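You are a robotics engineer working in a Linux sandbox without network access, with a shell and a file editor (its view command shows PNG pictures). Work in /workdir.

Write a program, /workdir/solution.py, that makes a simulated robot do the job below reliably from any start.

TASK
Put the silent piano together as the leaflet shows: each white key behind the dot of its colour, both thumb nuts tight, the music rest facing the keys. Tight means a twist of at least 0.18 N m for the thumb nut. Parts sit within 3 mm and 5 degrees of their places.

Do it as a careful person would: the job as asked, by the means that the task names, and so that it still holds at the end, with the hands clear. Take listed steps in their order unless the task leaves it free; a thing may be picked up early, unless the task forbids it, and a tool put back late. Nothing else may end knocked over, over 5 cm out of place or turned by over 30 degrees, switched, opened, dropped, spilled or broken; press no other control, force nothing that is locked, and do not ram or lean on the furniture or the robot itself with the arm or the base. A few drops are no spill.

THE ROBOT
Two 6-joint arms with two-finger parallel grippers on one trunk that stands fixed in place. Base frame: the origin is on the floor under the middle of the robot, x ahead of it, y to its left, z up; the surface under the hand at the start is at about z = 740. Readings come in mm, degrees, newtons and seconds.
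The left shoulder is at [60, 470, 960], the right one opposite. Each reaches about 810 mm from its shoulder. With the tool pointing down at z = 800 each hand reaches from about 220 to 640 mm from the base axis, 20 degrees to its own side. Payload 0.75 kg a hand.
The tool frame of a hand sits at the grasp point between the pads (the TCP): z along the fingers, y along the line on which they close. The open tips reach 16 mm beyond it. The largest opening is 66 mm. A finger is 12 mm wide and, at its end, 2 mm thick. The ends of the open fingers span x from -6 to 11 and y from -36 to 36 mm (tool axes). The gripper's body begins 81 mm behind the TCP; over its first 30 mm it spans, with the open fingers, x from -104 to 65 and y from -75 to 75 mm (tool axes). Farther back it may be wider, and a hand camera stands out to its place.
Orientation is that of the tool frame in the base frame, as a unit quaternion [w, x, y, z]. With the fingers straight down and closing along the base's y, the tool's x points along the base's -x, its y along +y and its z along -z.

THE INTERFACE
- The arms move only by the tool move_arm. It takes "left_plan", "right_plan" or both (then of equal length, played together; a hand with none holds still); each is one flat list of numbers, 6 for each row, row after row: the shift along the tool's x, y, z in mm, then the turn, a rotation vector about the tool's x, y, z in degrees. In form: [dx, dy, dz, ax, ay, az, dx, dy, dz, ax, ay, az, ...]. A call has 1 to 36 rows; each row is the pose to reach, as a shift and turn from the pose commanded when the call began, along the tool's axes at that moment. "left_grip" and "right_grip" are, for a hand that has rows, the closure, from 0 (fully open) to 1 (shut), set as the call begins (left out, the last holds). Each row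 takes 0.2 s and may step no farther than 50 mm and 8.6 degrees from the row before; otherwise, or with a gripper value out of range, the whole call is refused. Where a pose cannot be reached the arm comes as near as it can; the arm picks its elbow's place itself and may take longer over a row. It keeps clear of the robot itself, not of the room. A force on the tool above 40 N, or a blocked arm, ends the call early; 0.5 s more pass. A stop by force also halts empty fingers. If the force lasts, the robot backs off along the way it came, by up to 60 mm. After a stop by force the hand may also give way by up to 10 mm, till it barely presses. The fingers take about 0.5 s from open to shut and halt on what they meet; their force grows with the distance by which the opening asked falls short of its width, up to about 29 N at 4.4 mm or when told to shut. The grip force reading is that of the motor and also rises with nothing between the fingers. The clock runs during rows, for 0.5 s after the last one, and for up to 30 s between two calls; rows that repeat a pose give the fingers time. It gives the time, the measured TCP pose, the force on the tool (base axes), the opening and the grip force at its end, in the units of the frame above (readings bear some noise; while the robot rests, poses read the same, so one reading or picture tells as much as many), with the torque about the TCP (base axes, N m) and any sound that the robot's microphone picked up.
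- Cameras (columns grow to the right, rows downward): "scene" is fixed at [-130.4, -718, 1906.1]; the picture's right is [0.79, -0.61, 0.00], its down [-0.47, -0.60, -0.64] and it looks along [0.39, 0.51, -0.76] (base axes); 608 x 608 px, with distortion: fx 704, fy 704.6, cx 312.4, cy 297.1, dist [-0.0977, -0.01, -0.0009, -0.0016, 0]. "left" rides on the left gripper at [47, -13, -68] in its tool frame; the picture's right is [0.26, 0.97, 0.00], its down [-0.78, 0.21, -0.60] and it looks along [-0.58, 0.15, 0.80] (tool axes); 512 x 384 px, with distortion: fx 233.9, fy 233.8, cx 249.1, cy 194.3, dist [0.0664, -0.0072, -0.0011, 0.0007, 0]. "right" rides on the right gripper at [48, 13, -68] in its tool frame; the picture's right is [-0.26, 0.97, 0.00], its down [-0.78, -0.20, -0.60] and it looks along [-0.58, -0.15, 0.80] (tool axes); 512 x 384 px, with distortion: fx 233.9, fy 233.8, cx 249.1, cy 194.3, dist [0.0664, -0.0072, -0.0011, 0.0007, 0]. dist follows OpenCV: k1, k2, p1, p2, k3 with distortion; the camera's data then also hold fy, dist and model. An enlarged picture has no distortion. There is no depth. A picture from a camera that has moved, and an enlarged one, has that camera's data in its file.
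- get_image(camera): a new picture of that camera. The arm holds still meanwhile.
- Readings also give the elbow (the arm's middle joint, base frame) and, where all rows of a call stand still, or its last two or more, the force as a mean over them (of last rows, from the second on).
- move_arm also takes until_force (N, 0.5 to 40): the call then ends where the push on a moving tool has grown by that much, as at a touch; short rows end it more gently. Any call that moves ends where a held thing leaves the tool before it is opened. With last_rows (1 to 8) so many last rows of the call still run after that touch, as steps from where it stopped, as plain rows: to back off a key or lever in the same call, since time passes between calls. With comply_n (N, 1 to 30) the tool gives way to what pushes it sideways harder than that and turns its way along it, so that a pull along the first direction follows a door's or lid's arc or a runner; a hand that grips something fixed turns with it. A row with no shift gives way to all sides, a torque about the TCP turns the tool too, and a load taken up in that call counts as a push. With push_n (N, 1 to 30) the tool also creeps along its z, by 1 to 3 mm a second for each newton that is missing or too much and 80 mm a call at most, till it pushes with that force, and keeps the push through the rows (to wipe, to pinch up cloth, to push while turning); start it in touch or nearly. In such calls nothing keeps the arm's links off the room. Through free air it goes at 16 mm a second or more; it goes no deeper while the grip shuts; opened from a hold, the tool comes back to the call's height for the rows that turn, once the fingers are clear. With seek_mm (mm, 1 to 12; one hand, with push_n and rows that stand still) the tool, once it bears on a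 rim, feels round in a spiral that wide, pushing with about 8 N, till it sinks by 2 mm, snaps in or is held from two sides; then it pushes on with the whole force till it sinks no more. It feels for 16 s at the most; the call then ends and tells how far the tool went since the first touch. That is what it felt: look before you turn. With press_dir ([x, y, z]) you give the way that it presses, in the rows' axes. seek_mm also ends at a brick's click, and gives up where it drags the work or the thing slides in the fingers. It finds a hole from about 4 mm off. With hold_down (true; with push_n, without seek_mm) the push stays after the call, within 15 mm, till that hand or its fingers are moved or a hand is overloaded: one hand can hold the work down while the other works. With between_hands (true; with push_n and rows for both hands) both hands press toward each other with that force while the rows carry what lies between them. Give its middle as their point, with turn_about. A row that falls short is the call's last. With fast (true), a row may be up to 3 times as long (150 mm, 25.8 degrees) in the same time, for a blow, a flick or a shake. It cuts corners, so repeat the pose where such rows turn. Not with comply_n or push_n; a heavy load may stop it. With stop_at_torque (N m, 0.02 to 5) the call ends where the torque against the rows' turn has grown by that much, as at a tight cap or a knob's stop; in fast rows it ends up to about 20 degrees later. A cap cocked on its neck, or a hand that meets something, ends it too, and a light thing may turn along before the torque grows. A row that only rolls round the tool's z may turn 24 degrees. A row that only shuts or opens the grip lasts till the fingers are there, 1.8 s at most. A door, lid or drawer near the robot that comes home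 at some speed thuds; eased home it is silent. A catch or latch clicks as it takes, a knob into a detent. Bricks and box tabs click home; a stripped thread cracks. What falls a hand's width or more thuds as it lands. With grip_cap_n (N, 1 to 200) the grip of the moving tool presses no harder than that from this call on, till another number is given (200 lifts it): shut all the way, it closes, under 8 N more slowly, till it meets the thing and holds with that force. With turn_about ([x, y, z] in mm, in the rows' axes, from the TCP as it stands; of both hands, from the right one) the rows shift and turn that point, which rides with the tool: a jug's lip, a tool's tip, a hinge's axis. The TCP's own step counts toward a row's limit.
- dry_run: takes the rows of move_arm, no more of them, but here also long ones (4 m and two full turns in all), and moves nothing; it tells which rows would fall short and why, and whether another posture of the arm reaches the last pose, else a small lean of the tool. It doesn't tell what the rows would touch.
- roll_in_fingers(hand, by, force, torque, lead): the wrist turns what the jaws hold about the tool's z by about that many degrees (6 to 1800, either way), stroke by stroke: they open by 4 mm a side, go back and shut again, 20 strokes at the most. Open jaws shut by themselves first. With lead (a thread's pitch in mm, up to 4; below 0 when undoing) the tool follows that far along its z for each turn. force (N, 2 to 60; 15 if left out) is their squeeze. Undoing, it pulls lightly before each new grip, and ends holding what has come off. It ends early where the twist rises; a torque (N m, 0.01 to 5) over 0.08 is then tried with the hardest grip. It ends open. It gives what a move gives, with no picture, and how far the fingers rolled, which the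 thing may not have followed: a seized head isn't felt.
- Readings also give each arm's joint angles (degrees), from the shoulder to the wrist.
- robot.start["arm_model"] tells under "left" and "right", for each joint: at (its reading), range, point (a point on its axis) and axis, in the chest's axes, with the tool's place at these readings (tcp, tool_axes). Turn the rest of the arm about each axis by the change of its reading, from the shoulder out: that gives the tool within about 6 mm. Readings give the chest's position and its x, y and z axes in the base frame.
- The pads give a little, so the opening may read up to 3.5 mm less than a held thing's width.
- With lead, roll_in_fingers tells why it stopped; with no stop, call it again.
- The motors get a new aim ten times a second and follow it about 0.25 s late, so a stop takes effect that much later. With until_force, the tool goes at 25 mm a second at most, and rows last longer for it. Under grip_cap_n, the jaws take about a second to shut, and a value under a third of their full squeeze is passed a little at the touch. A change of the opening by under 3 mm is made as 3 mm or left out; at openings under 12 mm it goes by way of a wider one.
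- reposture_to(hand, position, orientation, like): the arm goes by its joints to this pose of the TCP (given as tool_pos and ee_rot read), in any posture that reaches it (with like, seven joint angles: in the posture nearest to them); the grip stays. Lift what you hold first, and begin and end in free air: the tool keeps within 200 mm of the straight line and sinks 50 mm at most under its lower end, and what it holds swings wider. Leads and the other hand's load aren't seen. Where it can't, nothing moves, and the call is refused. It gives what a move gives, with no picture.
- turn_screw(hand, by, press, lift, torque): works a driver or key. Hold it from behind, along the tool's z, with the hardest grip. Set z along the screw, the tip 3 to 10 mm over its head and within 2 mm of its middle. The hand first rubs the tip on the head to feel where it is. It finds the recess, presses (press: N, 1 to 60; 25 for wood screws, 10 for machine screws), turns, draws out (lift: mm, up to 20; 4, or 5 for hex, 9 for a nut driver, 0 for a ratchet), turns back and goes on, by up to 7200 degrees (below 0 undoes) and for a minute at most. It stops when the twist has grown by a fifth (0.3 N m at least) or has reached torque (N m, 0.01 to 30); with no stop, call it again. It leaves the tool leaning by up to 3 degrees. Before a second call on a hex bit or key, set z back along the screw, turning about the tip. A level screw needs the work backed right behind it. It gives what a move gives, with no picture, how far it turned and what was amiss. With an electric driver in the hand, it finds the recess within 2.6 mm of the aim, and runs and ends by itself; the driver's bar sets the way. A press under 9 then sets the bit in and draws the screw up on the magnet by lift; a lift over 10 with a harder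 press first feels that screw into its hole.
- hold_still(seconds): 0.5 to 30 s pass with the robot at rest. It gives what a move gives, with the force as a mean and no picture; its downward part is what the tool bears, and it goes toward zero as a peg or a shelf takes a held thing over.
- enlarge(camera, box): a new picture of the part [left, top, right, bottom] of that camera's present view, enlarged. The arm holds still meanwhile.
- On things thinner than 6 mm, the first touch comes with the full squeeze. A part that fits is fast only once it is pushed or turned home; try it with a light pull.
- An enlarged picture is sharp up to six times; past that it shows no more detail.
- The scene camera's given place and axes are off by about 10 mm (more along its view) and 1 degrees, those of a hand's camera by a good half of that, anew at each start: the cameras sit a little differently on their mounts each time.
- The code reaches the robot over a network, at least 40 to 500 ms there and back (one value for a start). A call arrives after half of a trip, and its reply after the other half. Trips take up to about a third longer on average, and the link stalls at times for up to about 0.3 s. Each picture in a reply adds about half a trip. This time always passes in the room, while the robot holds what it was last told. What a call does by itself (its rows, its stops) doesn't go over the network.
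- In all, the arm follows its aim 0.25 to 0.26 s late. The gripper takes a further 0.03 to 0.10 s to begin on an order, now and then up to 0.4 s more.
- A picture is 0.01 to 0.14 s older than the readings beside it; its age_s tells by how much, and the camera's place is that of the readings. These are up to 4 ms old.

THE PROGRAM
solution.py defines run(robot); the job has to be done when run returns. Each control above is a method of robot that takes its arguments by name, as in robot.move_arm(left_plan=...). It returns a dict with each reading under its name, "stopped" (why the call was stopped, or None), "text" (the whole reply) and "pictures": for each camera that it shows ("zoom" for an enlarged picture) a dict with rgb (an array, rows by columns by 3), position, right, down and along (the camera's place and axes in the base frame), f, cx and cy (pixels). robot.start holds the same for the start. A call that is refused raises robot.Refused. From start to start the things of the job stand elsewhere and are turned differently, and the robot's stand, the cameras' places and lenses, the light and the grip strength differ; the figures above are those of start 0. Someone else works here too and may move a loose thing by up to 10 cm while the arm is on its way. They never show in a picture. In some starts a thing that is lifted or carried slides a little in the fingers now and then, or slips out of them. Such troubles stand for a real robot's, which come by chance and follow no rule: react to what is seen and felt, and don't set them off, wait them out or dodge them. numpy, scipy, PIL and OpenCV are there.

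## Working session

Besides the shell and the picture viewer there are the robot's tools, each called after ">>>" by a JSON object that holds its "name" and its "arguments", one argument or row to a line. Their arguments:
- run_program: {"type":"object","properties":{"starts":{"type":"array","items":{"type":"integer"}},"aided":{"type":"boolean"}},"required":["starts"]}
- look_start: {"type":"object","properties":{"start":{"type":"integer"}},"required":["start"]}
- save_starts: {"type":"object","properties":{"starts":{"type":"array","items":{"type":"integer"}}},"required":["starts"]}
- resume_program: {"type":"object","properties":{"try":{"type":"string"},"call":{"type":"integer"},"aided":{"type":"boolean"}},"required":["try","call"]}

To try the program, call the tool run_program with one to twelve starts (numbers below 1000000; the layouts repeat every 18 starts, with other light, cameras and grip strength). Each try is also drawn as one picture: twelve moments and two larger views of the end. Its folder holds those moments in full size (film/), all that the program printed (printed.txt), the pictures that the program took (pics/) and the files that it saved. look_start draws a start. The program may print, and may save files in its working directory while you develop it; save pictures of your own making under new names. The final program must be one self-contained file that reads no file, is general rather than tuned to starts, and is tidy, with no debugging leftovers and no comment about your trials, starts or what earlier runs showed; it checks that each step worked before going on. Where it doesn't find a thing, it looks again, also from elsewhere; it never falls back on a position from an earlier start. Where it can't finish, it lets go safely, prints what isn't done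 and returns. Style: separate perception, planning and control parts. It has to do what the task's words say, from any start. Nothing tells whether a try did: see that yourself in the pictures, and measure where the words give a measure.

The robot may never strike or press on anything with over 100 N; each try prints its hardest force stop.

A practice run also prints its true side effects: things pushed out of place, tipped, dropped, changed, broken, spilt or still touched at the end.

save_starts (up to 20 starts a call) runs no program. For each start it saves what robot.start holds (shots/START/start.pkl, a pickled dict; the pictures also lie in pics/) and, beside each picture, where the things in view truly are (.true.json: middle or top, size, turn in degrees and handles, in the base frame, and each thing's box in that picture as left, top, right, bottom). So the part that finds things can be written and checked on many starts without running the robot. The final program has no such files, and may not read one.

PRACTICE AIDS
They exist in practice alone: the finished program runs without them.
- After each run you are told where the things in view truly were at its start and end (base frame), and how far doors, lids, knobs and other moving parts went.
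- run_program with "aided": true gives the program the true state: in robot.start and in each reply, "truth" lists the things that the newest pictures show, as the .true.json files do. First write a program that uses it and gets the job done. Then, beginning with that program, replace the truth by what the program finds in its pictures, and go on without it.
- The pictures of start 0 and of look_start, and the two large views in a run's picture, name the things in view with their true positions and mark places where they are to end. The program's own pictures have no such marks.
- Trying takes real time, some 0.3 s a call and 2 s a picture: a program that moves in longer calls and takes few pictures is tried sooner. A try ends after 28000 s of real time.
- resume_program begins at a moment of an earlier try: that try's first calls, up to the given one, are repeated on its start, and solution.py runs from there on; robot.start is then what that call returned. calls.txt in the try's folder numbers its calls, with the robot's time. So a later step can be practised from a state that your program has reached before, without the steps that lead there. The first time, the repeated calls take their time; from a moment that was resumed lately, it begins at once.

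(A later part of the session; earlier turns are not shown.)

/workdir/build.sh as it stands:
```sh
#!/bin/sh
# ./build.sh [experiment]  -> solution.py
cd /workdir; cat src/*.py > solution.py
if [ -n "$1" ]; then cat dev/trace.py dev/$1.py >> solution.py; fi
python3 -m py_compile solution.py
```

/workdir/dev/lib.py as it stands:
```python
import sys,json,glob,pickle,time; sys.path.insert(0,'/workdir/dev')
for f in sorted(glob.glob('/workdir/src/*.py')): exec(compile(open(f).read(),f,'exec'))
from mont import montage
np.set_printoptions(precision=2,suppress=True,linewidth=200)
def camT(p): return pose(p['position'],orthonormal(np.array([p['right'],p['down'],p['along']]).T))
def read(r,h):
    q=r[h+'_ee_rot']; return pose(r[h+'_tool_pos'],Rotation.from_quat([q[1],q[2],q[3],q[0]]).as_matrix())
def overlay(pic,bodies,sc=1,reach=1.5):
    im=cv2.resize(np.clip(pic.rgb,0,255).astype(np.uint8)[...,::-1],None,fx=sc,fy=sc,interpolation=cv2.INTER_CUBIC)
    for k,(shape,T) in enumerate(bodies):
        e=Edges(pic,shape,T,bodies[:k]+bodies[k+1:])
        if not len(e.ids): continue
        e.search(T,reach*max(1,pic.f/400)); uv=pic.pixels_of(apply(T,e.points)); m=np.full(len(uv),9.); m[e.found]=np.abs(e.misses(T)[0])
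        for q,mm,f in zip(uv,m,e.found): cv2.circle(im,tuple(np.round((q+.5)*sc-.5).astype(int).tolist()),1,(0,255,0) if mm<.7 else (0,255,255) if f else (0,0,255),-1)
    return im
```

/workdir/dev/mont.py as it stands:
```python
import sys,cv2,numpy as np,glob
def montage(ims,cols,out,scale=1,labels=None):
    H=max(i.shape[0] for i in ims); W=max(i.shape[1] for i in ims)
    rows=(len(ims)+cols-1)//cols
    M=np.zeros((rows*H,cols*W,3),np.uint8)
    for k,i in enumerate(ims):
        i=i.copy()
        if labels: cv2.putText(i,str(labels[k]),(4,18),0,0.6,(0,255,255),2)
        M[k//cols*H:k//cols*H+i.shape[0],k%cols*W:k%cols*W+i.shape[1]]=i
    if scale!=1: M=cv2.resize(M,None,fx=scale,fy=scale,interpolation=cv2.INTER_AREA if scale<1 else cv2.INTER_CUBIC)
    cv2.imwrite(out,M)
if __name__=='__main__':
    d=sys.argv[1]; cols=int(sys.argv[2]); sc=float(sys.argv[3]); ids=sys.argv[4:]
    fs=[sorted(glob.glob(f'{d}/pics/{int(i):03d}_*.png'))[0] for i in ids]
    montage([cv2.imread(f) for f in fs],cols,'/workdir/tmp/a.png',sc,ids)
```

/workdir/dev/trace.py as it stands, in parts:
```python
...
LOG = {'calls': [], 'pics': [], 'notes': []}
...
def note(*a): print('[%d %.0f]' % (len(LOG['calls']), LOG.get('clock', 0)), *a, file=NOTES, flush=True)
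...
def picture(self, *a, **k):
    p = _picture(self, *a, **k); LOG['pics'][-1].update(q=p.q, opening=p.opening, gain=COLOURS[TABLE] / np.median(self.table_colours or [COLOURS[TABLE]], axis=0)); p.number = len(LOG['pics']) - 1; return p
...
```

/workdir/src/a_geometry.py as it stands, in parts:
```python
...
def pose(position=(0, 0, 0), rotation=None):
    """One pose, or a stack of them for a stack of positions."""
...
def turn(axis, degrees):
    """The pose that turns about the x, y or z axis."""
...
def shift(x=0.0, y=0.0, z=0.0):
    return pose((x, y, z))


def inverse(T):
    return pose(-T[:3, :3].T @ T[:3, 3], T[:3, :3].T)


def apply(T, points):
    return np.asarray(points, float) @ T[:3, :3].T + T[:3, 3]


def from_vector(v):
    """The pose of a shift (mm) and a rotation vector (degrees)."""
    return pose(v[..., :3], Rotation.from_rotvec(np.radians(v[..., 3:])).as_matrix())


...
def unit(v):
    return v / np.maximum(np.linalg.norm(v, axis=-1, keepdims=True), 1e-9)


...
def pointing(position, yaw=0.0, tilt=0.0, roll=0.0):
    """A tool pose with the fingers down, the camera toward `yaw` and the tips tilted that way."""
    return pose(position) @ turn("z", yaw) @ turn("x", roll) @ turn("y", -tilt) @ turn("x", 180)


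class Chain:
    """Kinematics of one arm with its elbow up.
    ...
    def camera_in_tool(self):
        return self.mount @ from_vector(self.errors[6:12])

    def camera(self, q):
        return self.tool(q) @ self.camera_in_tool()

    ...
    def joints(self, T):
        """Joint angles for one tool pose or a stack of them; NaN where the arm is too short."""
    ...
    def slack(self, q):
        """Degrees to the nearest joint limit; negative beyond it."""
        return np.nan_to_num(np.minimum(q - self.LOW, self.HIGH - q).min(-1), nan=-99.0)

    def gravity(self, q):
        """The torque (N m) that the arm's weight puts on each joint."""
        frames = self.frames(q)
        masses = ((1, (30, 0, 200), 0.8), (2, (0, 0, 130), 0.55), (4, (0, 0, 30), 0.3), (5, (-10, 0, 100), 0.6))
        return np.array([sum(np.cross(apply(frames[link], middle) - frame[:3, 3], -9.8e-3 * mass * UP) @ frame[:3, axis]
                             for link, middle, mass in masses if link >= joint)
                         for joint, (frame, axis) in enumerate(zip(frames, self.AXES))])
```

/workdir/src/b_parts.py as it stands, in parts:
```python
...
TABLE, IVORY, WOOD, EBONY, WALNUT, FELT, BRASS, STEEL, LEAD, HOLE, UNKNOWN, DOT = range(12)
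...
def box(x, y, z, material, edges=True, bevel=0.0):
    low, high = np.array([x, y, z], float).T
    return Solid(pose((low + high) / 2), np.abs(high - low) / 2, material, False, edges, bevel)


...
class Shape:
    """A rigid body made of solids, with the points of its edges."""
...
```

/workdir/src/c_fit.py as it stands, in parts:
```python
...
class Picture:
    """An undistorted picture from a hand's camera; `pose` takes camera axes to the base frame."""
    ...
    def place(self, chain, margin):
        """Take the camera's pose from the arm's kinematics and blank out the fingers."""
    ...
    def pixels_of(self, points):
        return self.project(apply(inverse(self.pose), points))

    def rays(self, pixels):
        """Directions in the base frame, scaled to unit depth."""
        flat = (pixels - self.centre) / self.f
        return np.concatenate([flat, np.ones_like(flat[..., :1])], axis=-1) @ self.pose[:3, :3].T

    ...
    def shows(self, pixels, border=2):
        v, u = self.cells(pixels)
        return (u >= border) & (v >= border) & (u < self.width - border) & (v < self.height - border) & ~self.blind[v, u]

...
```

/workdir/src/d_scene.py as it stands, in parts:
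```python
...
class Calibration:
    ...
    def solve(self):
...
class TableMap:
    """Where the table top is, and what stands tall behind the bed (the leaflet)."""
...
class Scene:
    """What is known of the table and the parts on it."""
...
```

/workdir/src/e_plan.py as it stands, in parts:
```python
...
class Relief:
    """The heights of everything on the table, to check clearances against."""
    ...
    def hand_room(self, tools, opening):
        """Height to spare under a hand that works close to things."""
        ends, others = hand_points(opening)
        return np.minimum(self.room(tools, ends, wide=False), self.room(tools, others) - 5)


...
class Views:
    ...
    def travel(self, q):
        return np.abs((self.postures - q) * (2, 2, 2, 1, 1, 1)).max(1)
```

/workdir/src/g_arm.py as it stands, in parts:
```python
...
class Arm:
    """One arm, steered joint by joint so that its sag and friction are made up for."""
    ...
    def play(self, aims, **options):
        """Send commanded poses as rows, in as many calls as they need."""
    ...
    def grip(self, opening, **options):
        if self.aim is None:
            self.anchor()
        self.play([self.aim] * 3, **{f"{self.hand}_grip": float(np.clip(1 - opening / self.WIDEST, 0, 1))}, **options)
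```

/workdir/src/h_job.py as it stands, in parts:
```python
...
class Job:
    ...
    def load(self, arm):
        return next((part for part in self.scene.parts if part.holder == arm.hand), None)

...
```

View /workdir/runs/008_start7/film.png

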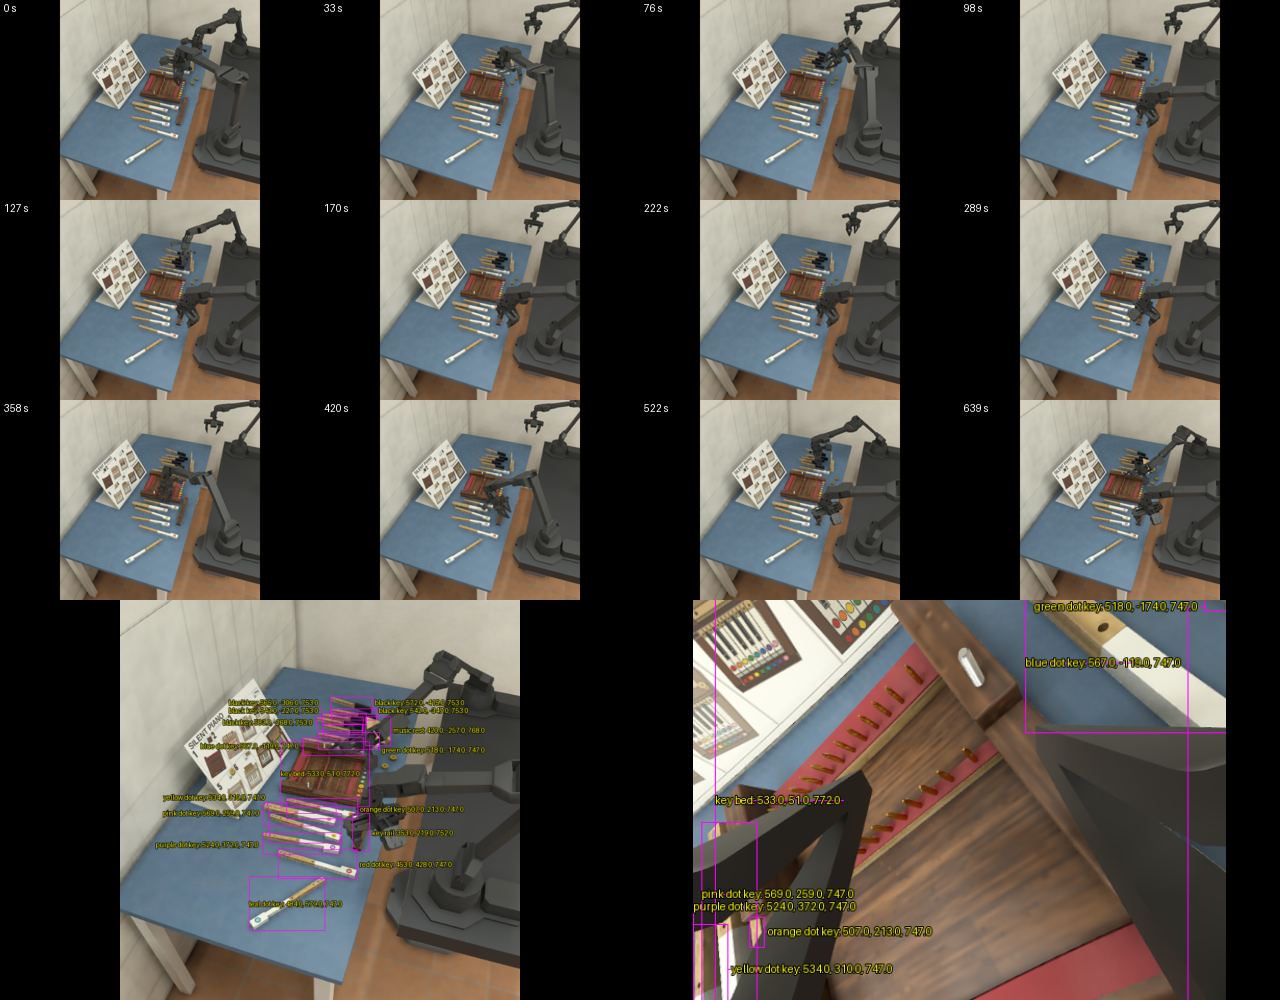

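```bash
cd /workdir && cat > tmp/u1.py <<'E'
exec(open('/workdir/dev/lib.py').read())
def series(run,h):
    L=pickle.load(open(run+'/log.pkl','rb'))
    class R: start=L['start']
    a=Arm(R,h); aim=None; out=[]
    for k,(n,kw,rep) in enumerate(L['calls']):
        rows=None
        if n=='reposture_to' and kw['hand']==h:
            w,x,y,z=kw['orientation']; aim=pose(kw['position'],Rotation.from_quat([x,y,z,w]).as_matrix()); rows=[aim]
        elif n=='move_arm' and h+'_plan' in kw and aim is not None:
            rows=[aim@from_vector(r) for r in np.reshape(kw[h+'_plan'],(-1,6))]; aim=rows[-1]
        if h+'_tool_pos' in rep and aim is not None:
            a.read(rep); out.append((k+1,n,rep['clock'],a.nominal.joints(aim),a.q.copy(),None if rows is None else a.nominal.joints(np.array(rows)),a.nominal.gravity(a.q)))
    return out
if __name__=='__main__':
  o=series('runs/008_start0','left')
  last=None
  for k,n,t,c,q,rows,g in o:
    if 95<=k<=135:
        print(k,'%.1f'%t,0 if rows is None else len(rows),'dc',np.round(c-last[0],2),'dq',np.round(q-last[1],2),'e',np.round(q-c,2))
    last=(c,q)
E
python3 tmp/u1.py
```

```text
96 358.9 27 dc [-35.91  -1.07  41.12  22.6  -50.91 105.63] dq [-35.64  -1.23  40.4   22.58 -50.89 105.61] e [ 0.16  0.2  -0.03 -0.12  0.05 -0.24]
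97 360.1 2 dc [-0.   -0.53 -1.   -0.3  -0.   -0.25] dq [ 0.01 -0.02 -0.64 -0.39  0.19  0.3 ] e [ 0.17  0.72  0.34 -0.21  0.25  0.31]
98 361.5 3 dc [-0.04  0.53  1.    0.3  -0.25 -0.25] dq [-0.08  0.11  0.55  0.4  -0.58 -0.73] e [ 0.13  0.29 -0.12 -0.11 -0.09 -0.17]
99 362.8 2 dc [ 0.28 -1.07 -0.6  -0.13  0.69  0.5 ] dq [ 0.28 -0.1   0.06 -0.11  0.46  0.8 ] e [ 0.13  1.26  0.54 -0.09 -0.31  0.13]
100 364.0 2 dc [-0.25  1.02 -0.08 -0.04 -0.47 -0.17] dq [ 0.04  0.03 -0.1   0.02 -0.09  0.11] e [ 0.42  0.26  0.52 -0.04  0.06  0.41]
101 365.2 2 dc [-0.23 -0.49  0.32 -0.02 -0.08 -0.39] dq [-0.52 -0.03  0.01  0.01 -0.08 -0.79] e [ 0.13  0.72  0.21 -0.01  0.06  0.01]
102 366.4 2 dc [ 0.29  0.5  -0.   -0.08  0.19  0.26] dq [ 0.12  0.02 -0.02 -0.04 -0.03  0.09] e [-0.04  0.24  0.2   0.04 -0.17 -0.16]
104 370.9 16 dc [  6.67 -17.63  21.8    6.57 -31.25 -71.52] dq [  6.56 -16.8   21.54   6.32 -30.99 -70.89] e [-0.15  1.07 -0.07 -0.21  0.09  0.47]
105 372.2 2 dc [ 0.   -0.   -0.32 -0.    0.41  0.  ] dq [ 0.03  0.02 -0.02  0.21  0.3  -0.6 ] e [-0.12  1.1   0.23 -0.   -0.02 -0.13]
106 373.3 2 dc [ 0.09 -0.12  0.   -0.18  0.08  0.19] dq [ 0.01 -0.   -0.02  0.01 -0.    0.  ] e [-0.2   1.21  0.22  0.18 -0.1  -0.31]
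107 374.5 2 dc [ 0.08 -0.12 -0.   -0.07  0.08  0.16] dq [-0.   -0.29  0.   -0.22  0.2   0.38] e [-0.29  1.04  0.22  0.03  0.02 -0.09]
108 375.7 2 dc [ 0.08  1.    0.    0.18 -0.57 -0.19] dq [ 0.05  0.12  0.05  0.31 -0.47 -0.28] e [-0.31  0.16  0.26  0.15  0.12 -0.18]
109 376.9 2 dc [ 0.04 -0.43  0.   -0.07  0.49  0.05] dq [ 0.2   0.03 -0.05 -0.7   0.26  1.  ] e [-0.16  0.62  0.22 -0.47 -0.11  0.77]
110 378.1 2 dc [-0.48  0.    0.   -0.06  0.09  0.02] dq [-0.11 -0.04  0.   -0.    0.11 -0.4 ] e [ 0.22  0.59  0.22 -0.41 -0.09  0.35]
112 384.1 23 dc [ 45.14  27.09 -20.27 -61.35  35.83 -51.65] dq [ 44.75  26.48 -19.77 -60.72  35.52 -51.64] e [-0.17 -0.02  0.72  0.22 -0.41  0.36]
113 386.5 8 dc [  8.9    5.3   -3.98 -12.2    7.14 -10.3 ] dq [  8.77   5.59  -4.21 -12.28   7.21 -10.47] e [-0.3   0.27  0.48  0.14 -0.34  0.19]
114 387.7 2 dc [ 0.   -0.63 -0.    0.   -0.28  0.18] dq [ 0.09  0.02 -0.03 -0.08  0.06 -0.  ] e [-0.21  0.92  0.45  0.06  0.01  0.01]
115 388.9 2 dc [-0.19  0.   -0.04 -0.07 -0.4   0.  ] dq [-0.03 -0.01 -0.04 -0.08 -0.39  0.01] e [-0.05  0.9   0.44  0.05  0.02  0.02]
116 390.1 2 dc [ 0.21 -0.    0.34  0.   -0.12 -0.  ] dq [ 0.02 -0.02  0.   -0.01 -0.16  0.08] e [-0.23  0.88  0.11  0.04 -0.02  0.1 ]
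118 396.0 23 dc [-43.75  -8.61  -6.59  67.44   2.26  68.45] dq [-43.28  -9.3   -6.05  67.08   2.36  68.11] e [ 0.24  0.19  0.65 -0.32  0.09 -0.24]
119 399.4 13 dc [-12.82   4.57 -15.8    8.54  -9.27  45.7 ] dq [-12.97   4.61 -15.61   8.78  -9.19  45.59] e [ 0.09  0.23  0.84 -0.09  0.18 -0.35]
120 400.7 2 dc [ 0.43  0.   -0.   -0.    0.8   0.  ] dq [ 0.22  0.03 -0.09  0.1   0.13  0.42] e [-0.12  0.26  0.75  0.01 -0.49  0.07]
121 401.8 2 dc [-0.43 -0.7  -0.06 -0.39  0.08 -0.37] dq [-0.17  0.02 -0.03 -0.19  0.57 -0.31] e [ 0.14  0.99  0.78  0.21 -0.01  0.12]
122 403.0 2 dc [ 0.35 -0.   -0.04 -0.24 -0.88  0.21] dq [ 0.14  0.02 -0.18 -0.47 -0.7   0.13] e [-0.08  1.01  0.64 -0.02  0.18  0.04]
123 404.2 2 dc [-0.3   0.    0.78  0.63  0.51 -0.06] dq [-0.02 -0.05  0.48  0.71  0.01 -0.11] e [ 0.19  0.96  0.34  0.05 -0.32 -0.  ]
124 405.4 2 dc [-0.03 -0.   -0.68 -0.49  0.18 -0.  ] dq [-0.19 -0.   -0.14 -0.56  0.23  0.16] e [ 0.04  0.96  0.87 -0.01 -0.27  0.16]
125 406.6 2 dc [ 0.28 -0.   -0.16  0.06 -0.25 -0.  ] dq [-0.01 -0.01 -0.23 -0.01  0.07 -0.2 ] e [-0.25  0.95  0.81 -0.08  0.05 -0.04]
127 412.7 24 dc [ 37.     1.7   13.51 -49.13  20.07 -99.34] dq [ 37.13   0.86  13.38 -48.63  19.77 -98.98] e [-0.12  0.11  0.68  0.42 -0.24  0.31]
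128 416.5 15 dc [ 16.75   8.47  -9.16 -39.68 -13.   -33.09] dq [ 16.65   8.82  -9.26 -39.8  -12.75 -33.27] e [-0.22  0.47  0.58  0.3   0.01  0.13]
129 417.7 2 dc [-0.14 -1.48  0.54  0.07 -0.    0.05] dq [ 0.03 -0.02  0.   -0.14 -0.12  0.06] e [-0.04  1.92  0.04  0.08 -0.11  0.13]
130 418.9 2 dc [-0.14 -0.14  0.1   0.4   0.25 -0.  ] dq [-0.01 -0.21  0.19  0.53  0.02 -0.18] e [ 0.09  1.85  0.13  0.21 -0.34 -0.05]
131 420.1 2 dc [ 0.13  1.61 -0.64 -0.23 -0.    0.05] dq [-0.02  0.13 -0.01 -0.22  0.17  0.3 ] e [-0.06  0.36  0.76  0.23 -0.17  0.2 ]
132 421.3 2 dc [ 0.   -1.58 -0.04  0.24 -0.24 -0.11] dq [-0.   -0.38 -0.06 -0.01 -0.39 -0.  ] e [-0.06  1.56  0.74 -0.02 -0.31  0.3 ]
133 422.7 3 dc [-0.    1.51  0.32  0.19  0.49 -0.13] dq [-0.    0.27 -0.05  0.42  0.48 -0.39] e [-0.06  0.32  0.37  0.21 -0.32  0.03]
134 423.9 2 dc [ 0.   -0.62  0.32 -0.67 -0.33  0.1 ] dq [ 0.01  0.03  0.02 -0.49  0.01  0.  ] e [-0.05  0.97  0.07  0.39  0.02 -0.06]
```

```bash
cd /workdir && cat > tmp/u2.py <<'E'
exec(open('/workdir/dev/lib.py').read())
run=sys.argv[1]; L=pickle.load(open(run+'/log.pkl','rb'))
print(L['close'])
ims=[np.ascontiguousarray(L['pics'][n]['rgb'][...,::-1]) for n,_ in L['close']]
montage(ims[:9],3,'tmp/a.png',1,[n for n,_ in L['close']][:9]); montage(ims[9:],3,'tmp/b.png',1,[n for n,_ in L['close']][9:])
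E
python3 tmp/u2.py runs/008_start3
```

```text
[(37, 1), (38, 1), (39, 1), (40, 1), (41, 1), (42, 1), (43, 14), (44, 14), (45, 14), (46, 9), (47, 9), (48, 9), (49, 16), (50, 16), (51, 16), (52, 0), (53, 0), (54, 0)]
```

View /workdir/tmp/a.png

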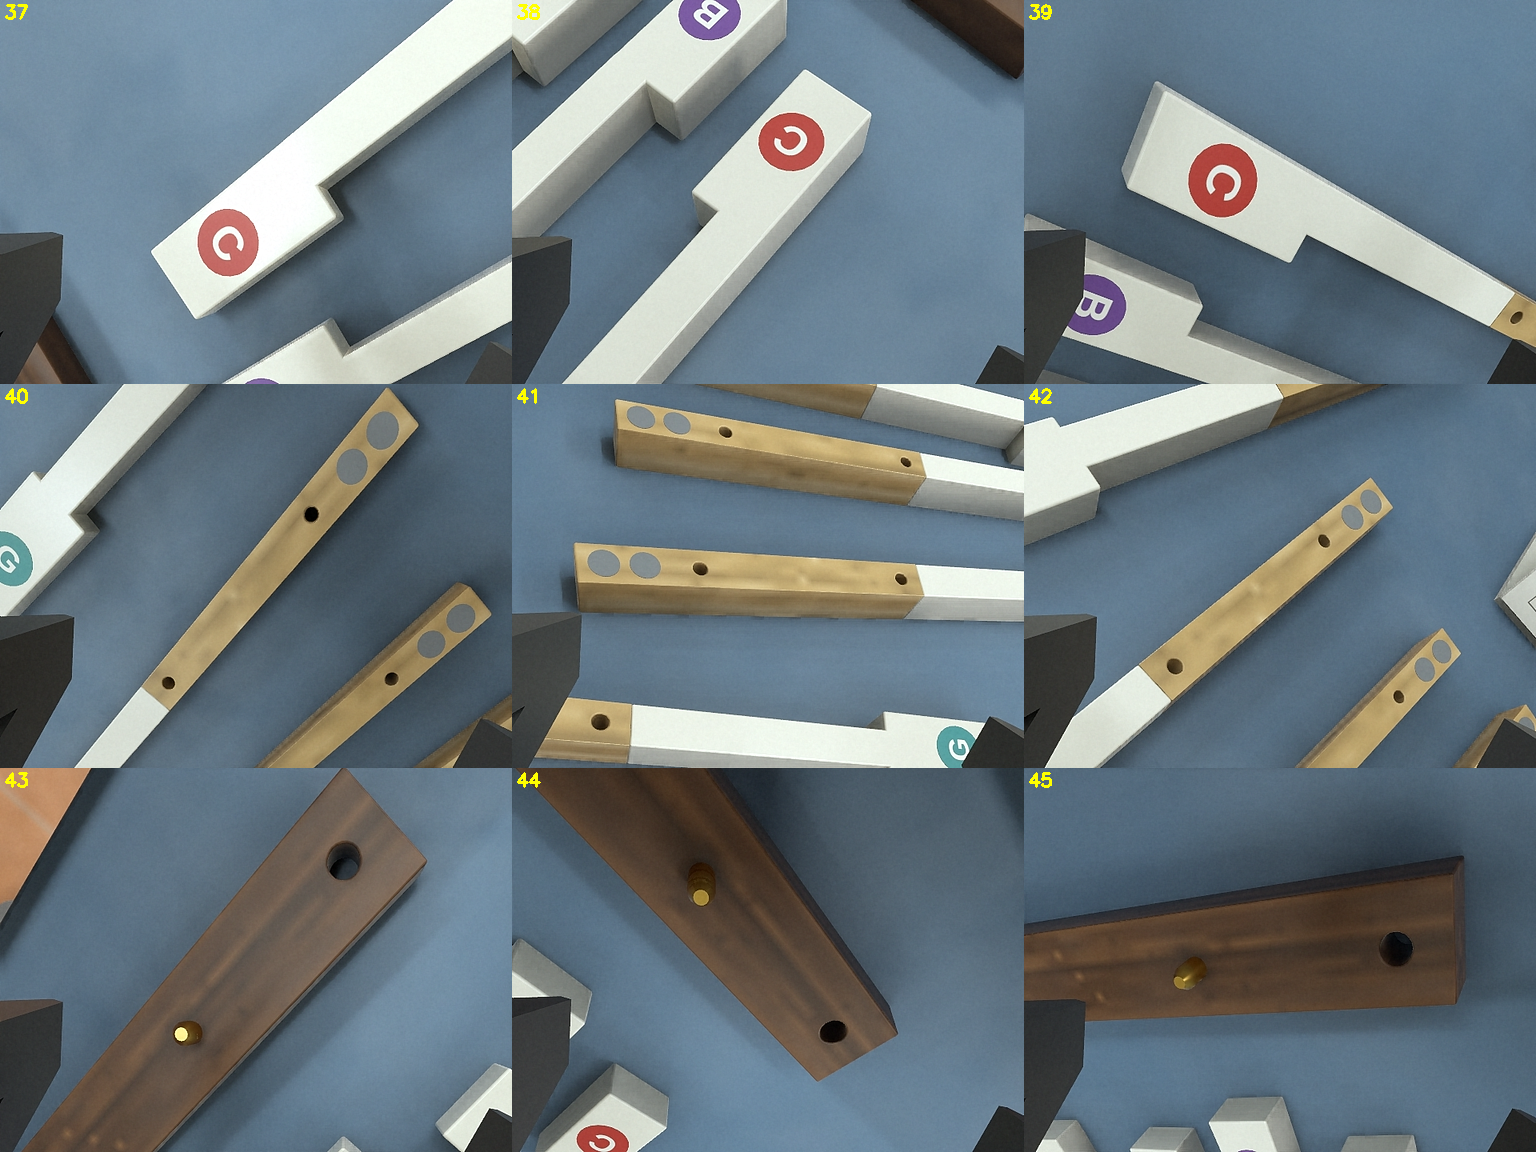

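View /workdir/tmp/b.png

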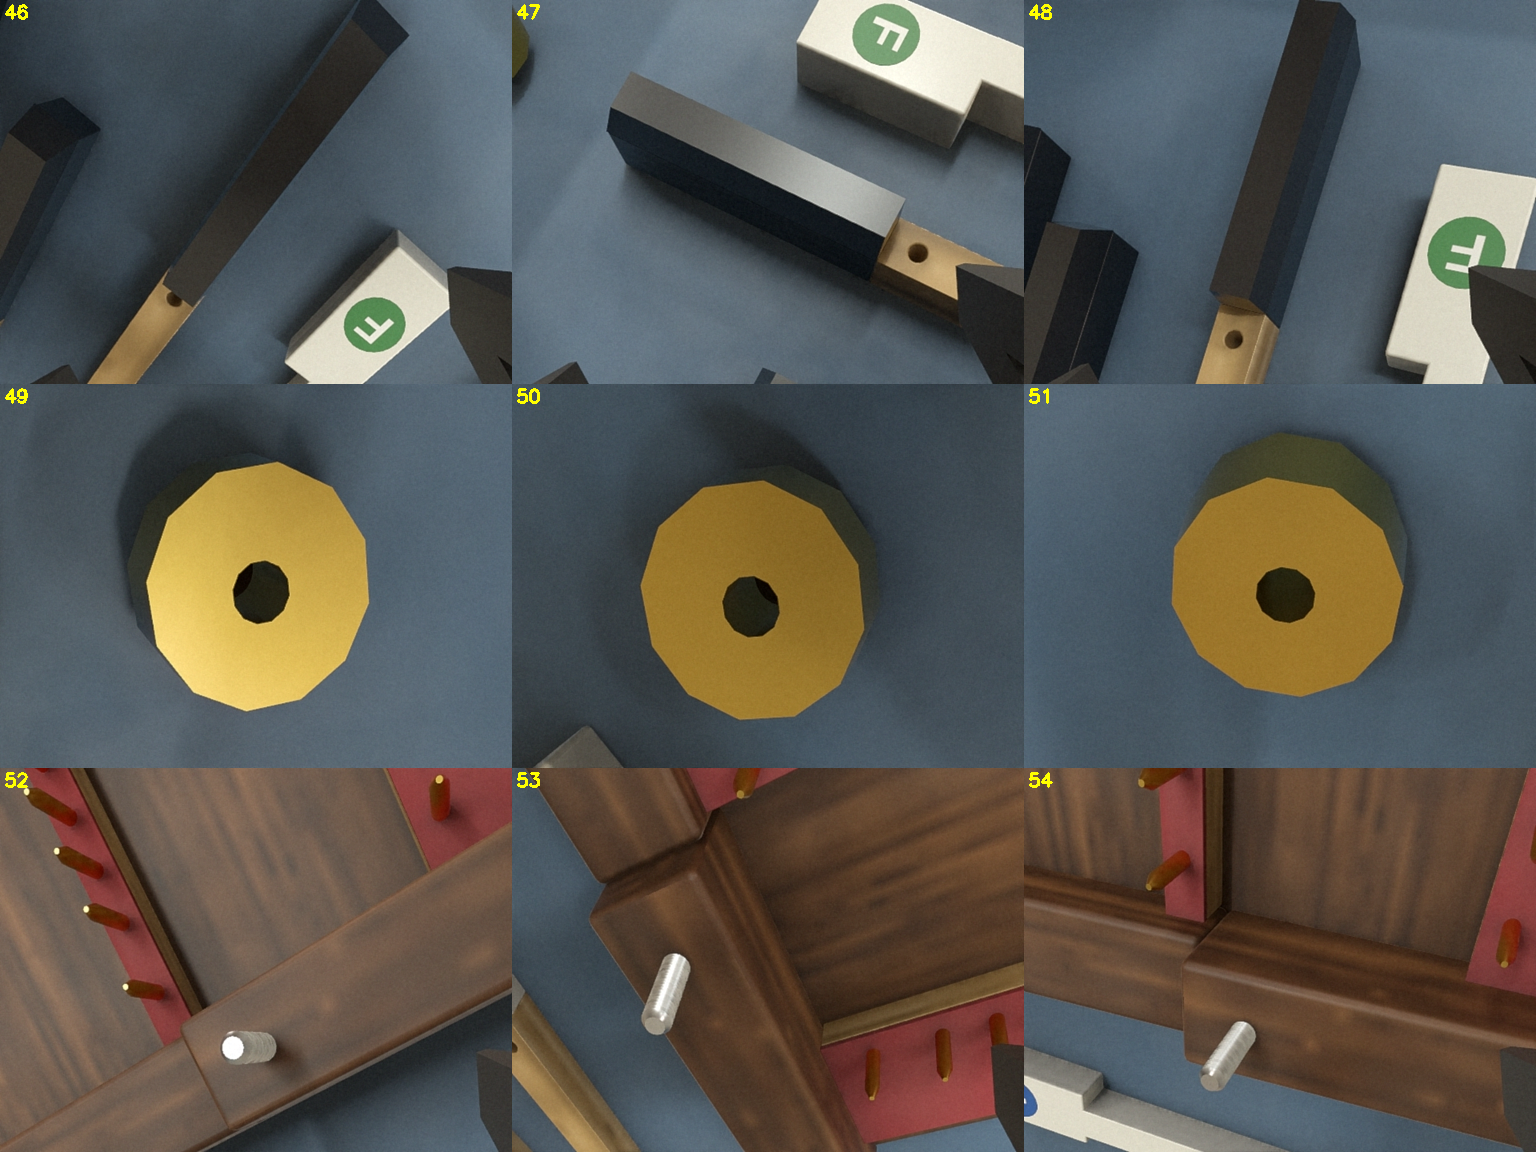

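```bash
cd /workdir && cat >> dev/lib.py <<'E'
def load(run):
    L=pickle.load(open(run+'/log.pkl','rb')); ch={}
    for h,(s,m,e) in L['state']['chains'].items(): ch[h]=Chain(s,m); ch[h].errors=e.copy()
    def pic(n,margin=4):
        d=L['pics'][n]; p=Picture(d,d['hand'],d['q'],d['opening'],d['gain']); p.place(ch[d['hand']],margin); p.number=n; return p
    return L,ch,pic
def tri(obs):
    A=np.zeros((3,3)); b=np.zeros(3); R=[]
    for p,uv in obs:
        d=unit(p.rays(np.array(uv,float))); M=np.eye(3)-np.outer(d,d); A+=M; b+=M@p.pose[:3,3]; R.append((M,p.pose[:3,3]))
    X=np.linalg.solve(A,b); return X,max(np.linalg.norm(M@(X-o)) for M,o in R)
def ortho(p,T,z,xr,yr,res=0.2):
    xs,ys=np.arange(*xr,res),np.arange(*yr,res)[::-1]; P=np.stack([*np.meshgrid(xs,ys),np.full((len(ys),len(xs)),z)],-1)
    uv=p.pixels_of(apply(T,P)).astype(np.float32); return cv2.remap(np.clip(p.rgb,0,255).astype(np.uint8)[...,::-1],uv[...,0],uv[...,1],cv2.INTER_CUBIC)
def wire(p,bodies,sc=1,im=None):
    im=cv2.resize(np.clip(p.rgb,0,255).astype(np.uint8)[...,::-1],None,fx=sc,fy=sc,interpolation=cv2.INTER_CUBIC) if im is None else im
    for shape,T in bodies:
        for q in p.pixels_of(apply(T,shape.points)):
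            if np.abs(q).max()<3000: cv2.circle(im,tuple(np.round((q+.5)*sc-.5).astype(int).tolist()),0,(0,255,0),-1)
    return im
E
cat > tmp/u3.py <<'E'
exec(open('/workdir/dev/lib.py').read())
L,ch,pic=load('runs/008_start3'); parts=L['state']['parts']
def show(name,k,obs):
    X,e=tri([(pic(n),(u%512,v%384)) for n,u,v in obs]); print(name,apply(inverse(parts[k][1]),X),'%.2f'%e)
show('rail hole',14,[(43,343,861),(44,832,1031),(45,1396,949)])
show('peg top',14,[(43,181,1034),(44,701,898),(45,1181,982)])
show('rail corner',14,[(43,427,861),(45,1455,1003)])
show('nut hole',16,[(49,261,592),(50,751,606),(51,1285,595)])
show('stud top',0,[(52,233,1048),(53,656,1026),(54,1212,1082)])
show('pin top',0,[(52,126,987),(54,1149,887)])
show('pin top rear',0,[(52,439,779),(53,872,1096),(54,1504,964)])
show('key hole f',1,[(40,168,683),(41,901,579),(42,1174,666)])
show('key hole r',1,[(40,311,514),(41,700,568),(42,1324,540)])
show('lead1',1,[(40,352,466),(41,645,565),(42,1352,517)])
show('lead2',1,[(40,382,431),(41,604,562),(42,1371,501)])
show('dot',1,[(37,228,242),(38,791,141),(39,1223,180)])
show('black top rear a',9,[(46,191,306),(47,905,200),(48,1253,297)])
show('black top rear b',9,[(46,163,283),(47,888,236),(48,1211,289)])
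show('black top rear a2',9,[(46,191,306),(47,905,200),(48,1211,289)])
show('black top rear b2',9,[(46,163,283),(47,888,236),(48,1253,297)])
show('black top front a',9,[(46,380,56),(47,631,72)])
show('black top front b',9,[(46,347,23),(47,611,107)])
show('black hole',9,[(46,174,298),(47,917,252),(48,1234,339)])
for n in (49,50,51): print(n,pic(n).f,np.linalg.norm(pic(n).pose[:3,3]-parts[16][1][:3,3]))
sc=Scene(ch)
for s in (3,0,7,6):
    L=pickle.load(open(f'runs/008_start{s}/log.pkl','rb')); tr=json.load(open(f'shots/{s}/pics/000_scene.true.json'))
    tr=tr['things'] if isinstance(tr,dict) else tr
    if s==3: print(tr[0],tr[-1])
    out=[]
    for P,(n,T,*_) in zip(sc.parts,L['state']['parts']):
        if T is None or P.kind=='nut': continue
        m=apply(T,P.shape.middle); t=min(tr,key=lambda t:np.linalg.norm(np.array(t.get('middle',t.get('top')))[:2]-m[:2]))
        out.append('%s %s'%(n[:4],np.round(m[:2]-np.array(t['middle'])[:2],1)))
    print(s,*out)
E
python3 tmp/u3.py
```

```text
rail hole [109.27  -0.4   13.24] 0.18
peg top [55.4  -0.64 22.91] 0.34
rail corner [122.06 -14.27  13.06] 0.11
nut hole [-0.17  1.65 15.05] 0.71
stud top [108.77  43.95  64.4 ] 0.94
pin top [82.51 20.46 40.86] 0.40
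pin top rear [81.9  94.49 40.76] 0.51
key hole f [ 0.37 -0.37 14.29] 0.39
key hole r [ 0.35 73.89 14.52] 0.32
lead1 [ 0.45 91.02 14.44] 0.31
lead2 [  0.49 102.86  14.81] 0.32
dot [   4.63 -114.01   14.57] 0.36
black top rear a [-5.48 -7.91 25.54] 1.25
black top rear b [ 4.22 -7.68 25.74] 1.00
black top rear a2 [-1.92 -7.93 31.31] 3.93
black top rear b2 [ 0.7  -7.72 20.11] 5.25
black top front a [ -4.56 -78.82  26.67] 0.28
black top front b [  4.53 -78.97  25.97] 0.19
black hole [-0.46  0.15 14.78] 0.47
49 1186.5 155.06017184934706
50 1190.2 155.86995984345765
51 1184.6 154.02269145783418
{'name': 'key bed', 'centre': [365.0, -41.0, 772.0], 'size': [244.0, 280.0, 65.0], 'yaw': -86.0, 'tilt': 0, 'foot_top_z': [740.0, 805.0], 'box': [283, 245, 446, 402]} {'name': 'music rest', 'centre': [258.0, -447.0, 782.0], 'size': [144.0, 28.0, 85.0], 'yaw': -75.0, 'tilt': 0, 'foot_top_z': [740.0, 825.0], 'box': [491, 199, 524, 269]}Traceback (most recent call last):
  File "/workdir/tmp/u3.py", line 33, in <module>
    m=apply(T,P.shape.middle); t=min(tr,key=lambda t:np.linalg.norm(np.array(t.get('middle',t.get('top')))[:2]-m[:2]))
                                 ~~~^^^^^^^^^^^^^^^^^^^^^^^^^^^^^^^^^^^^^^^^^^^^^^^^^^^^^^^^^^^^^^^^^^^^^^^^^^^^^^^^^^
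  File "/workdir/tmp/u3.py", line 33, in <lambda>
    m=apply(T,P.shape.middle); t=min(tr,key=lambda t:np.linalg.norm(np.array(t.get('middle',t.get('top')))[:2]-m[:2]))
                                                                    ~~~~~~~~~~~~~~~~~~~~~~~~~~~~~~~~~~~~~~^^^^
IndexError: too many indices for array: array is 0-dimensional, but 1 were indexed
```

```bash
cd /workdir && cat > tmp/u4.py <<'E'
exec(open('/workdir/dev/lib.py').read())
sc=Scene({})
for s in (3,0,7,6):
    L=pickle.load(open(f'runs/008_start{s}/log.pkl','rb')); tr=json.load(open(f'shots/{s}/pics/000_scene.true.json'))
    tr=tr['things'] if isinstance(tr,dict) else tr
    out=[]
    for P,(n,T,*_) in zip(sc.parts,L['state']['parts']):
        if T is None or P.kind=='nut': continue
        m=apply(T,P.shape.middle); t=min(tr,key=lambda t:np.linalg.norm(np.array(t['centre'])[:2]-m[:2]))
        out.append('%s %s'%(n[:4],np.round(m[:2]-np.array(t['centre'])[:2],1)))
    print(s,*out)
    if s==3: print({t['name']:t['size'] for t in tr})
ims=[];lab=[]
for s in (3,6):
    L,ch,pic=load(f'runs/008_start{s}'); t=[t for t in json.load(open(f'shots/{s}/pics/000_scene.true.json')) if t['name']=='music rest'][0] if True else None
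    c=np.array(t['centre']); cand=[]
    for n in range(len(L['pics'])):
        p=pic(n); X=apply(inverse(p.pose),c); uv=p.pixels_of(c)
        if X[2]>0 and p.shows(uv,25): cand.append((X[2]/p.f,n,uv))
    for _,n,uv in sorted(cand,key=lambda x:x[0])[:6]:
        p=pic(n); im=cv2.getRectSubPix(np.clip(p.rgb,0,255).astype(np.uint8)[...,::-1].copy(),(171,128),tuple(np.round(uv).tolist())); ims.append(cv2.resize(im,None,fx=3,fy=3,interpolation=cv2.INTER_CUBIC)); lab.append('%d:%d %s'%(s,n,np.round(uv)))
montage(ims,3,'tmp/a.png',1,lab)
E
python3 tmp/u4.py
```

```text
3 key  [-1.5 -4. ] red  [ 0.8 -4.9] oran [-0.5 -4.8] yell [-0.4 -4.8] gree [-3.3 -4.2] teal [ 0.  -5.5] blue [-2.7 -4.4] purp [ 0.5 -4.3] pink [-0.9 -4.6] blac [-3.3 -3.7] blac [-3.3 -3.6] blac [-3.8 -4.3] blac [-4.4 -4.5] blac [ 7.6 -4. ] key  [-0.5 -3.7]
{'key bed': [244.0, 280.0, 65.0], 'red dot key': [23.0, 245.0, 15.0], 'black key': [12.0, 196.0, 26.0], 'orange dot key': [22.0, 245.0, 15.0], 'yellow dot key': [22.0, 245.0, 15.0], 'green dot key': [22.0, 245.0, 15.0], 'teal dot key': [22.0, 245.0, 15.0], 'blue dot key': [22.0, 245.0, 15.0], 'purple dot key': [22.0, 245.0, 15.0], 'pink dot key': [23.0, 245.0, 15.0], 'key rail': [244.0, 28.0, 24.0], 'music rest': [144.0, 28.0, 85.0]}
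0 key  [2.6 3.3] red  [1.4 2.9] oran [1.5 2.6] yell [1.  3.2] gree [4.3 2.9] teal [0.6 2.4] blue [3.9 3.4] purp [1.4 2.7] pink [2.  3.1] blac [3.7 2.8] blac [4.6 4. ] blac [3.6 2.8] blac [3.5 3.2] blac [3.8 2.8] key  [1.3 2.9]
7 key  [4.3 1.8] red  [ 3.3 -2.8] oran [3.4 1.6] yell [3.4 2. ] gree [5.  2.6] teal [2.2 2.2] blue [5.  2.6] purp [2.9 2.4] pink [3.4 1.8] blac [6.1 2.8] blac [6.2 2.7] blac [6.  2.4] blac [5.7 2.4] blac [6.3 2.5] key  [3.1 1.7]
6 key  [ 4.  -4.9] red  [ 7.3 -5.7] oran [ 4.7 -5.9] yell [ 6.6 -6.8] gree [ 1.9 -5.3] teal [ 7.4 -6.1] blue [ 2.2 -5.5] purp [ 6.2 -5.4] pink [ 5.3 -5.7] blac [ 1.8 -5.4] blac [ 1.5 -6.1] blac [ 1.5 -6.1] blac [ 1.7 -5.4] blac [ 1.1 -6.2] key  [-10.2 -69.8]Traceback (most recent call last):
  File "/workdir/tmp/u4.py", line 15, in <module>
    L,ch,pic=load(f'runs/008_start{s}'); t=[t for t in json.load(open(f'shots/{s}/pics/000_scene.true.json')) if t['name']=='music rest'][0] if True else None
                                                                                                                 ~^^^^^^^^
TypeError: string indices must be integers, not 'str'
```

```bash
cd /workdir && sed -i "s/json.load(open(f'shots\/{s}\/pics\/000_scene.true.json')) if t/json.load(open(f'shots\/{s}\/pics\/000_scene.true.json'))['things'] if t/" tmp/u4.py && python3 tmp/u4.py >/dev/null
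```

```text
(no output)
```

View /workdir/tmp/a.png

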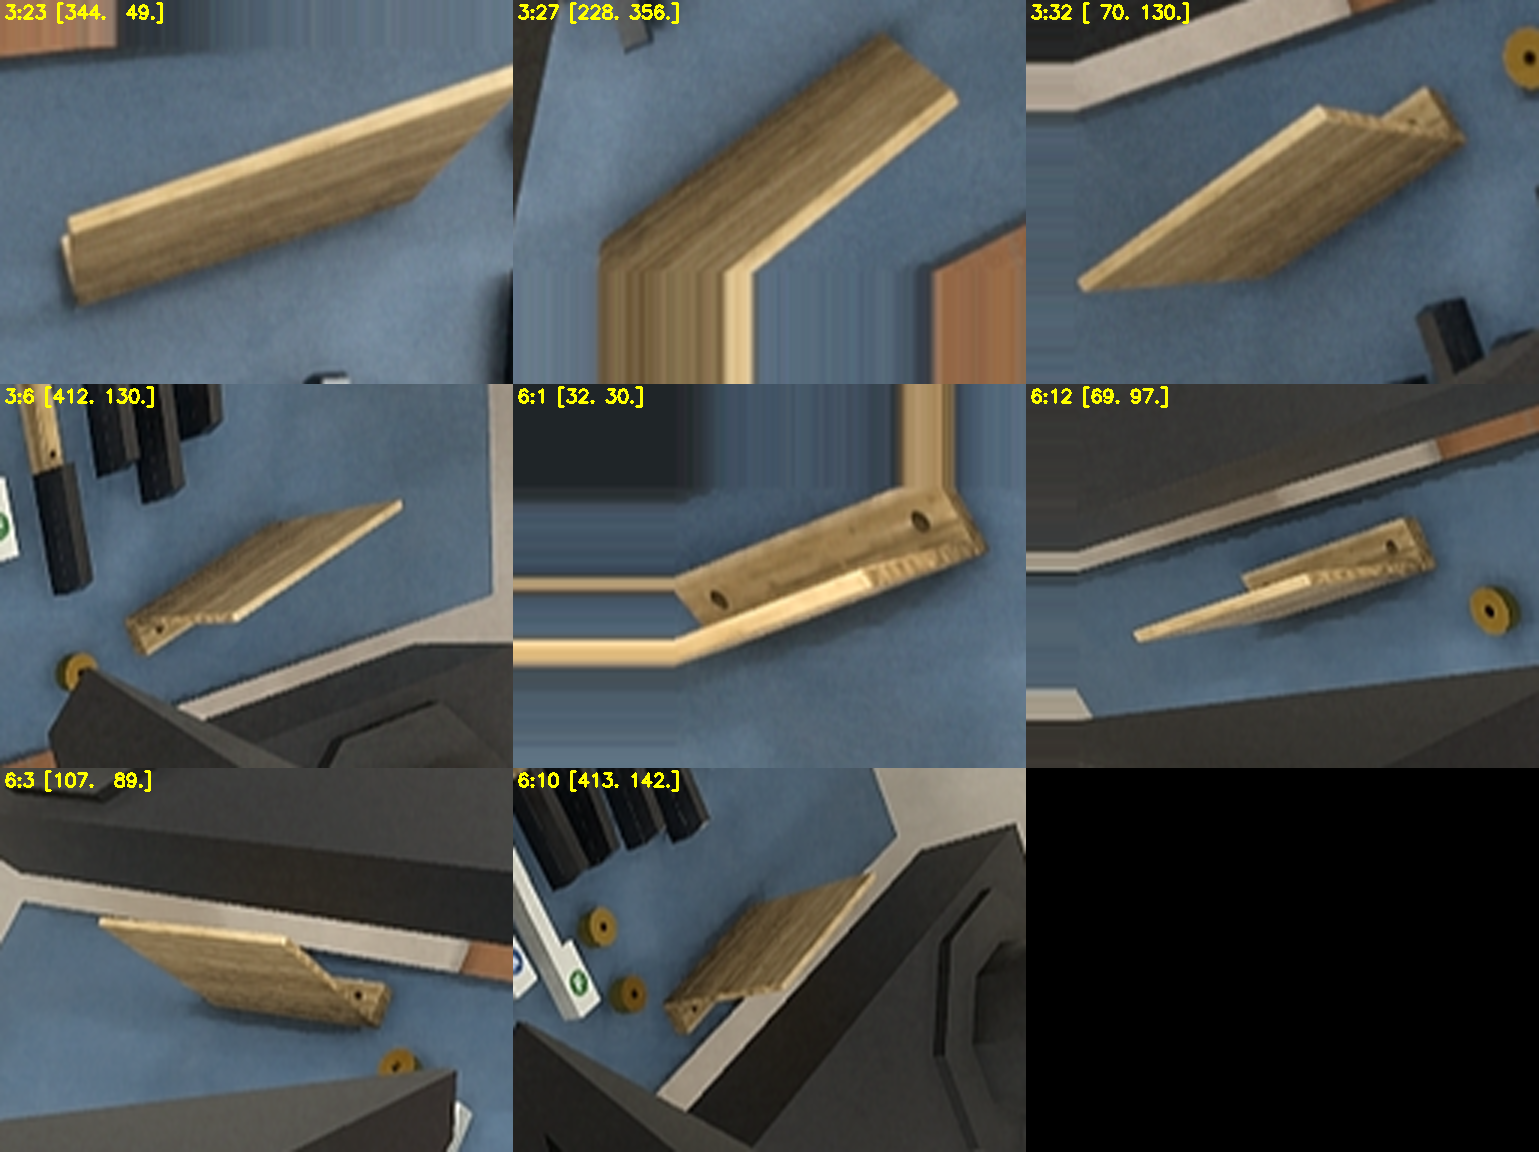

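```bash
cd /workdir && cat >> dev/trace.py <<'E'
def restore(job, S):
    for h, a in job.arms.items():
        a.chain.shoulder, a.chain.mount, a.chain.errors = S['chains'][h][0], S['chains'][h][1], S['chains'][h][2].copy(); a.table_colours = list(S['colours'][h])
    for p, (n, T, holder, in_hand, seat) in zip(job.scene.parts, S['parts']): p.pose, p.holder, p.in_hand, p.seat = T, holder, in_hand, seat
    t = job.scene.table = TableMap.__new__(TableMap); t.inland, t.heights = S['table']
def cached(job):
    for f in sorted(os.listdir('/workdir/cache')):
        key, S = pickle.load(open('/workdir/cache/' + f, 'rb'))
        if np.allclose(key, job.robot.start['pictures']['scene']['position']): restore(job, S); return int(f.split('.')[0])
def zoom(arm,P,size):
    C=arm.chain.camera(arm.q); X=apply(inverse(C),P); u=X[:2]/X[2]*234+[249,194]; w=np.clip(size/X[2]*234/2,45,250)
    u=np.clip(u,[w,w*.75],[512-w,384-w*.75]); return arm.picture([u[0]-w,u[1]-w*.75,u[0]+w,u[1]+w*.75])
E
mkdir -p cache; cat > dev/mkcache.py <<'E'
import pickle,sys
for run in sys.argv[1:]:
    L=pickle.load(open(run+'/log.pkl','rb')); pickle.dump((L['start']['pictures']['scene']['position'],L['surveyed']),open('/workdir/cache/%s.pkl'%run.split('start')[1],'wb'))
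E
python3 dev/mkcache.py runs/008_start{0,3,6,7}
cat > dev/e6.py <<'E'
def main(job):
    s=cached(job); sc=job.scene; print(s); rng=np.random.default_rng(0); LOG['close']=[]
    x,y,yaw={3:(258,-447,-75),0:(284,-289,-117)}[s]
    sc.rest.pose=shift(x,y,740)@turn('z',yaw); sc.rest.shape=Shape([box((-80,80),(-25,25),(0,90),WOOD)])
    if s==3:
        a=job.arms['right']; R=Relief(sc); a.grip(66); job.arms['left'].grip(66)
        for P,want,size in (((0,0,40),(0,.7,-.7),210),((0,0,40),(-.8,0,-.6),170),((0,0,40),(0,-.7,-.7),210),((0,0,40),(.5,.3,-.8),200),((55,0,10),(-.2,.4,-.9),90),((60,0,40),(-.85,.2,-.45),140)):
            P=apply(sc.rest.pose,P); want=sc.rest.pose[:3,:3]@unit(np.array(want)); best=None
            for t in range(2500):
                T=pointing((0,0,0),rng.uniform(-180,180),rng.uniform(-30,60),rng.uniform(-30,30)); C=T@a.chain.camera_in_tool(); ray=C[:3,:3]@unit(np.array([0,-.42,1]))
                T[:3,3]=P-ray*200-C[:3,3]; q=a.chain.joints(T)
                if a.chain.slack(q)>5 and (best is None or ray@want>best[0]) and R.hand_room(T,66)>25: best=(ray@want,q)
            try: job.travel(a,best[1])
            except Trouble as e: note(e); continue
            p=zoom(a,P,size); LOG['close'].append((p.number,15))
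    else:
        a=job.arms['left']; T=pointing(apply(sc.bed.pose,(-40,-15,130)),6,25); job.travel(a,a.chain.joints(T)); LOG['mark']=len(LOG['calls'])
        for k in range(8): a.play([a.aim])
        for k in range(4): job.robot.hold_still(seconds=0.5)
        for d,n in (((0,.3,0),14),((0,-.3,0),14),((0,0,-2),12),((.3,0,0),14),((-.3,0,0),14)):
            for k in range(n): a.play([shift(*d)@a.aim])
E
./build.sh e6
```

```text
(no output)
```

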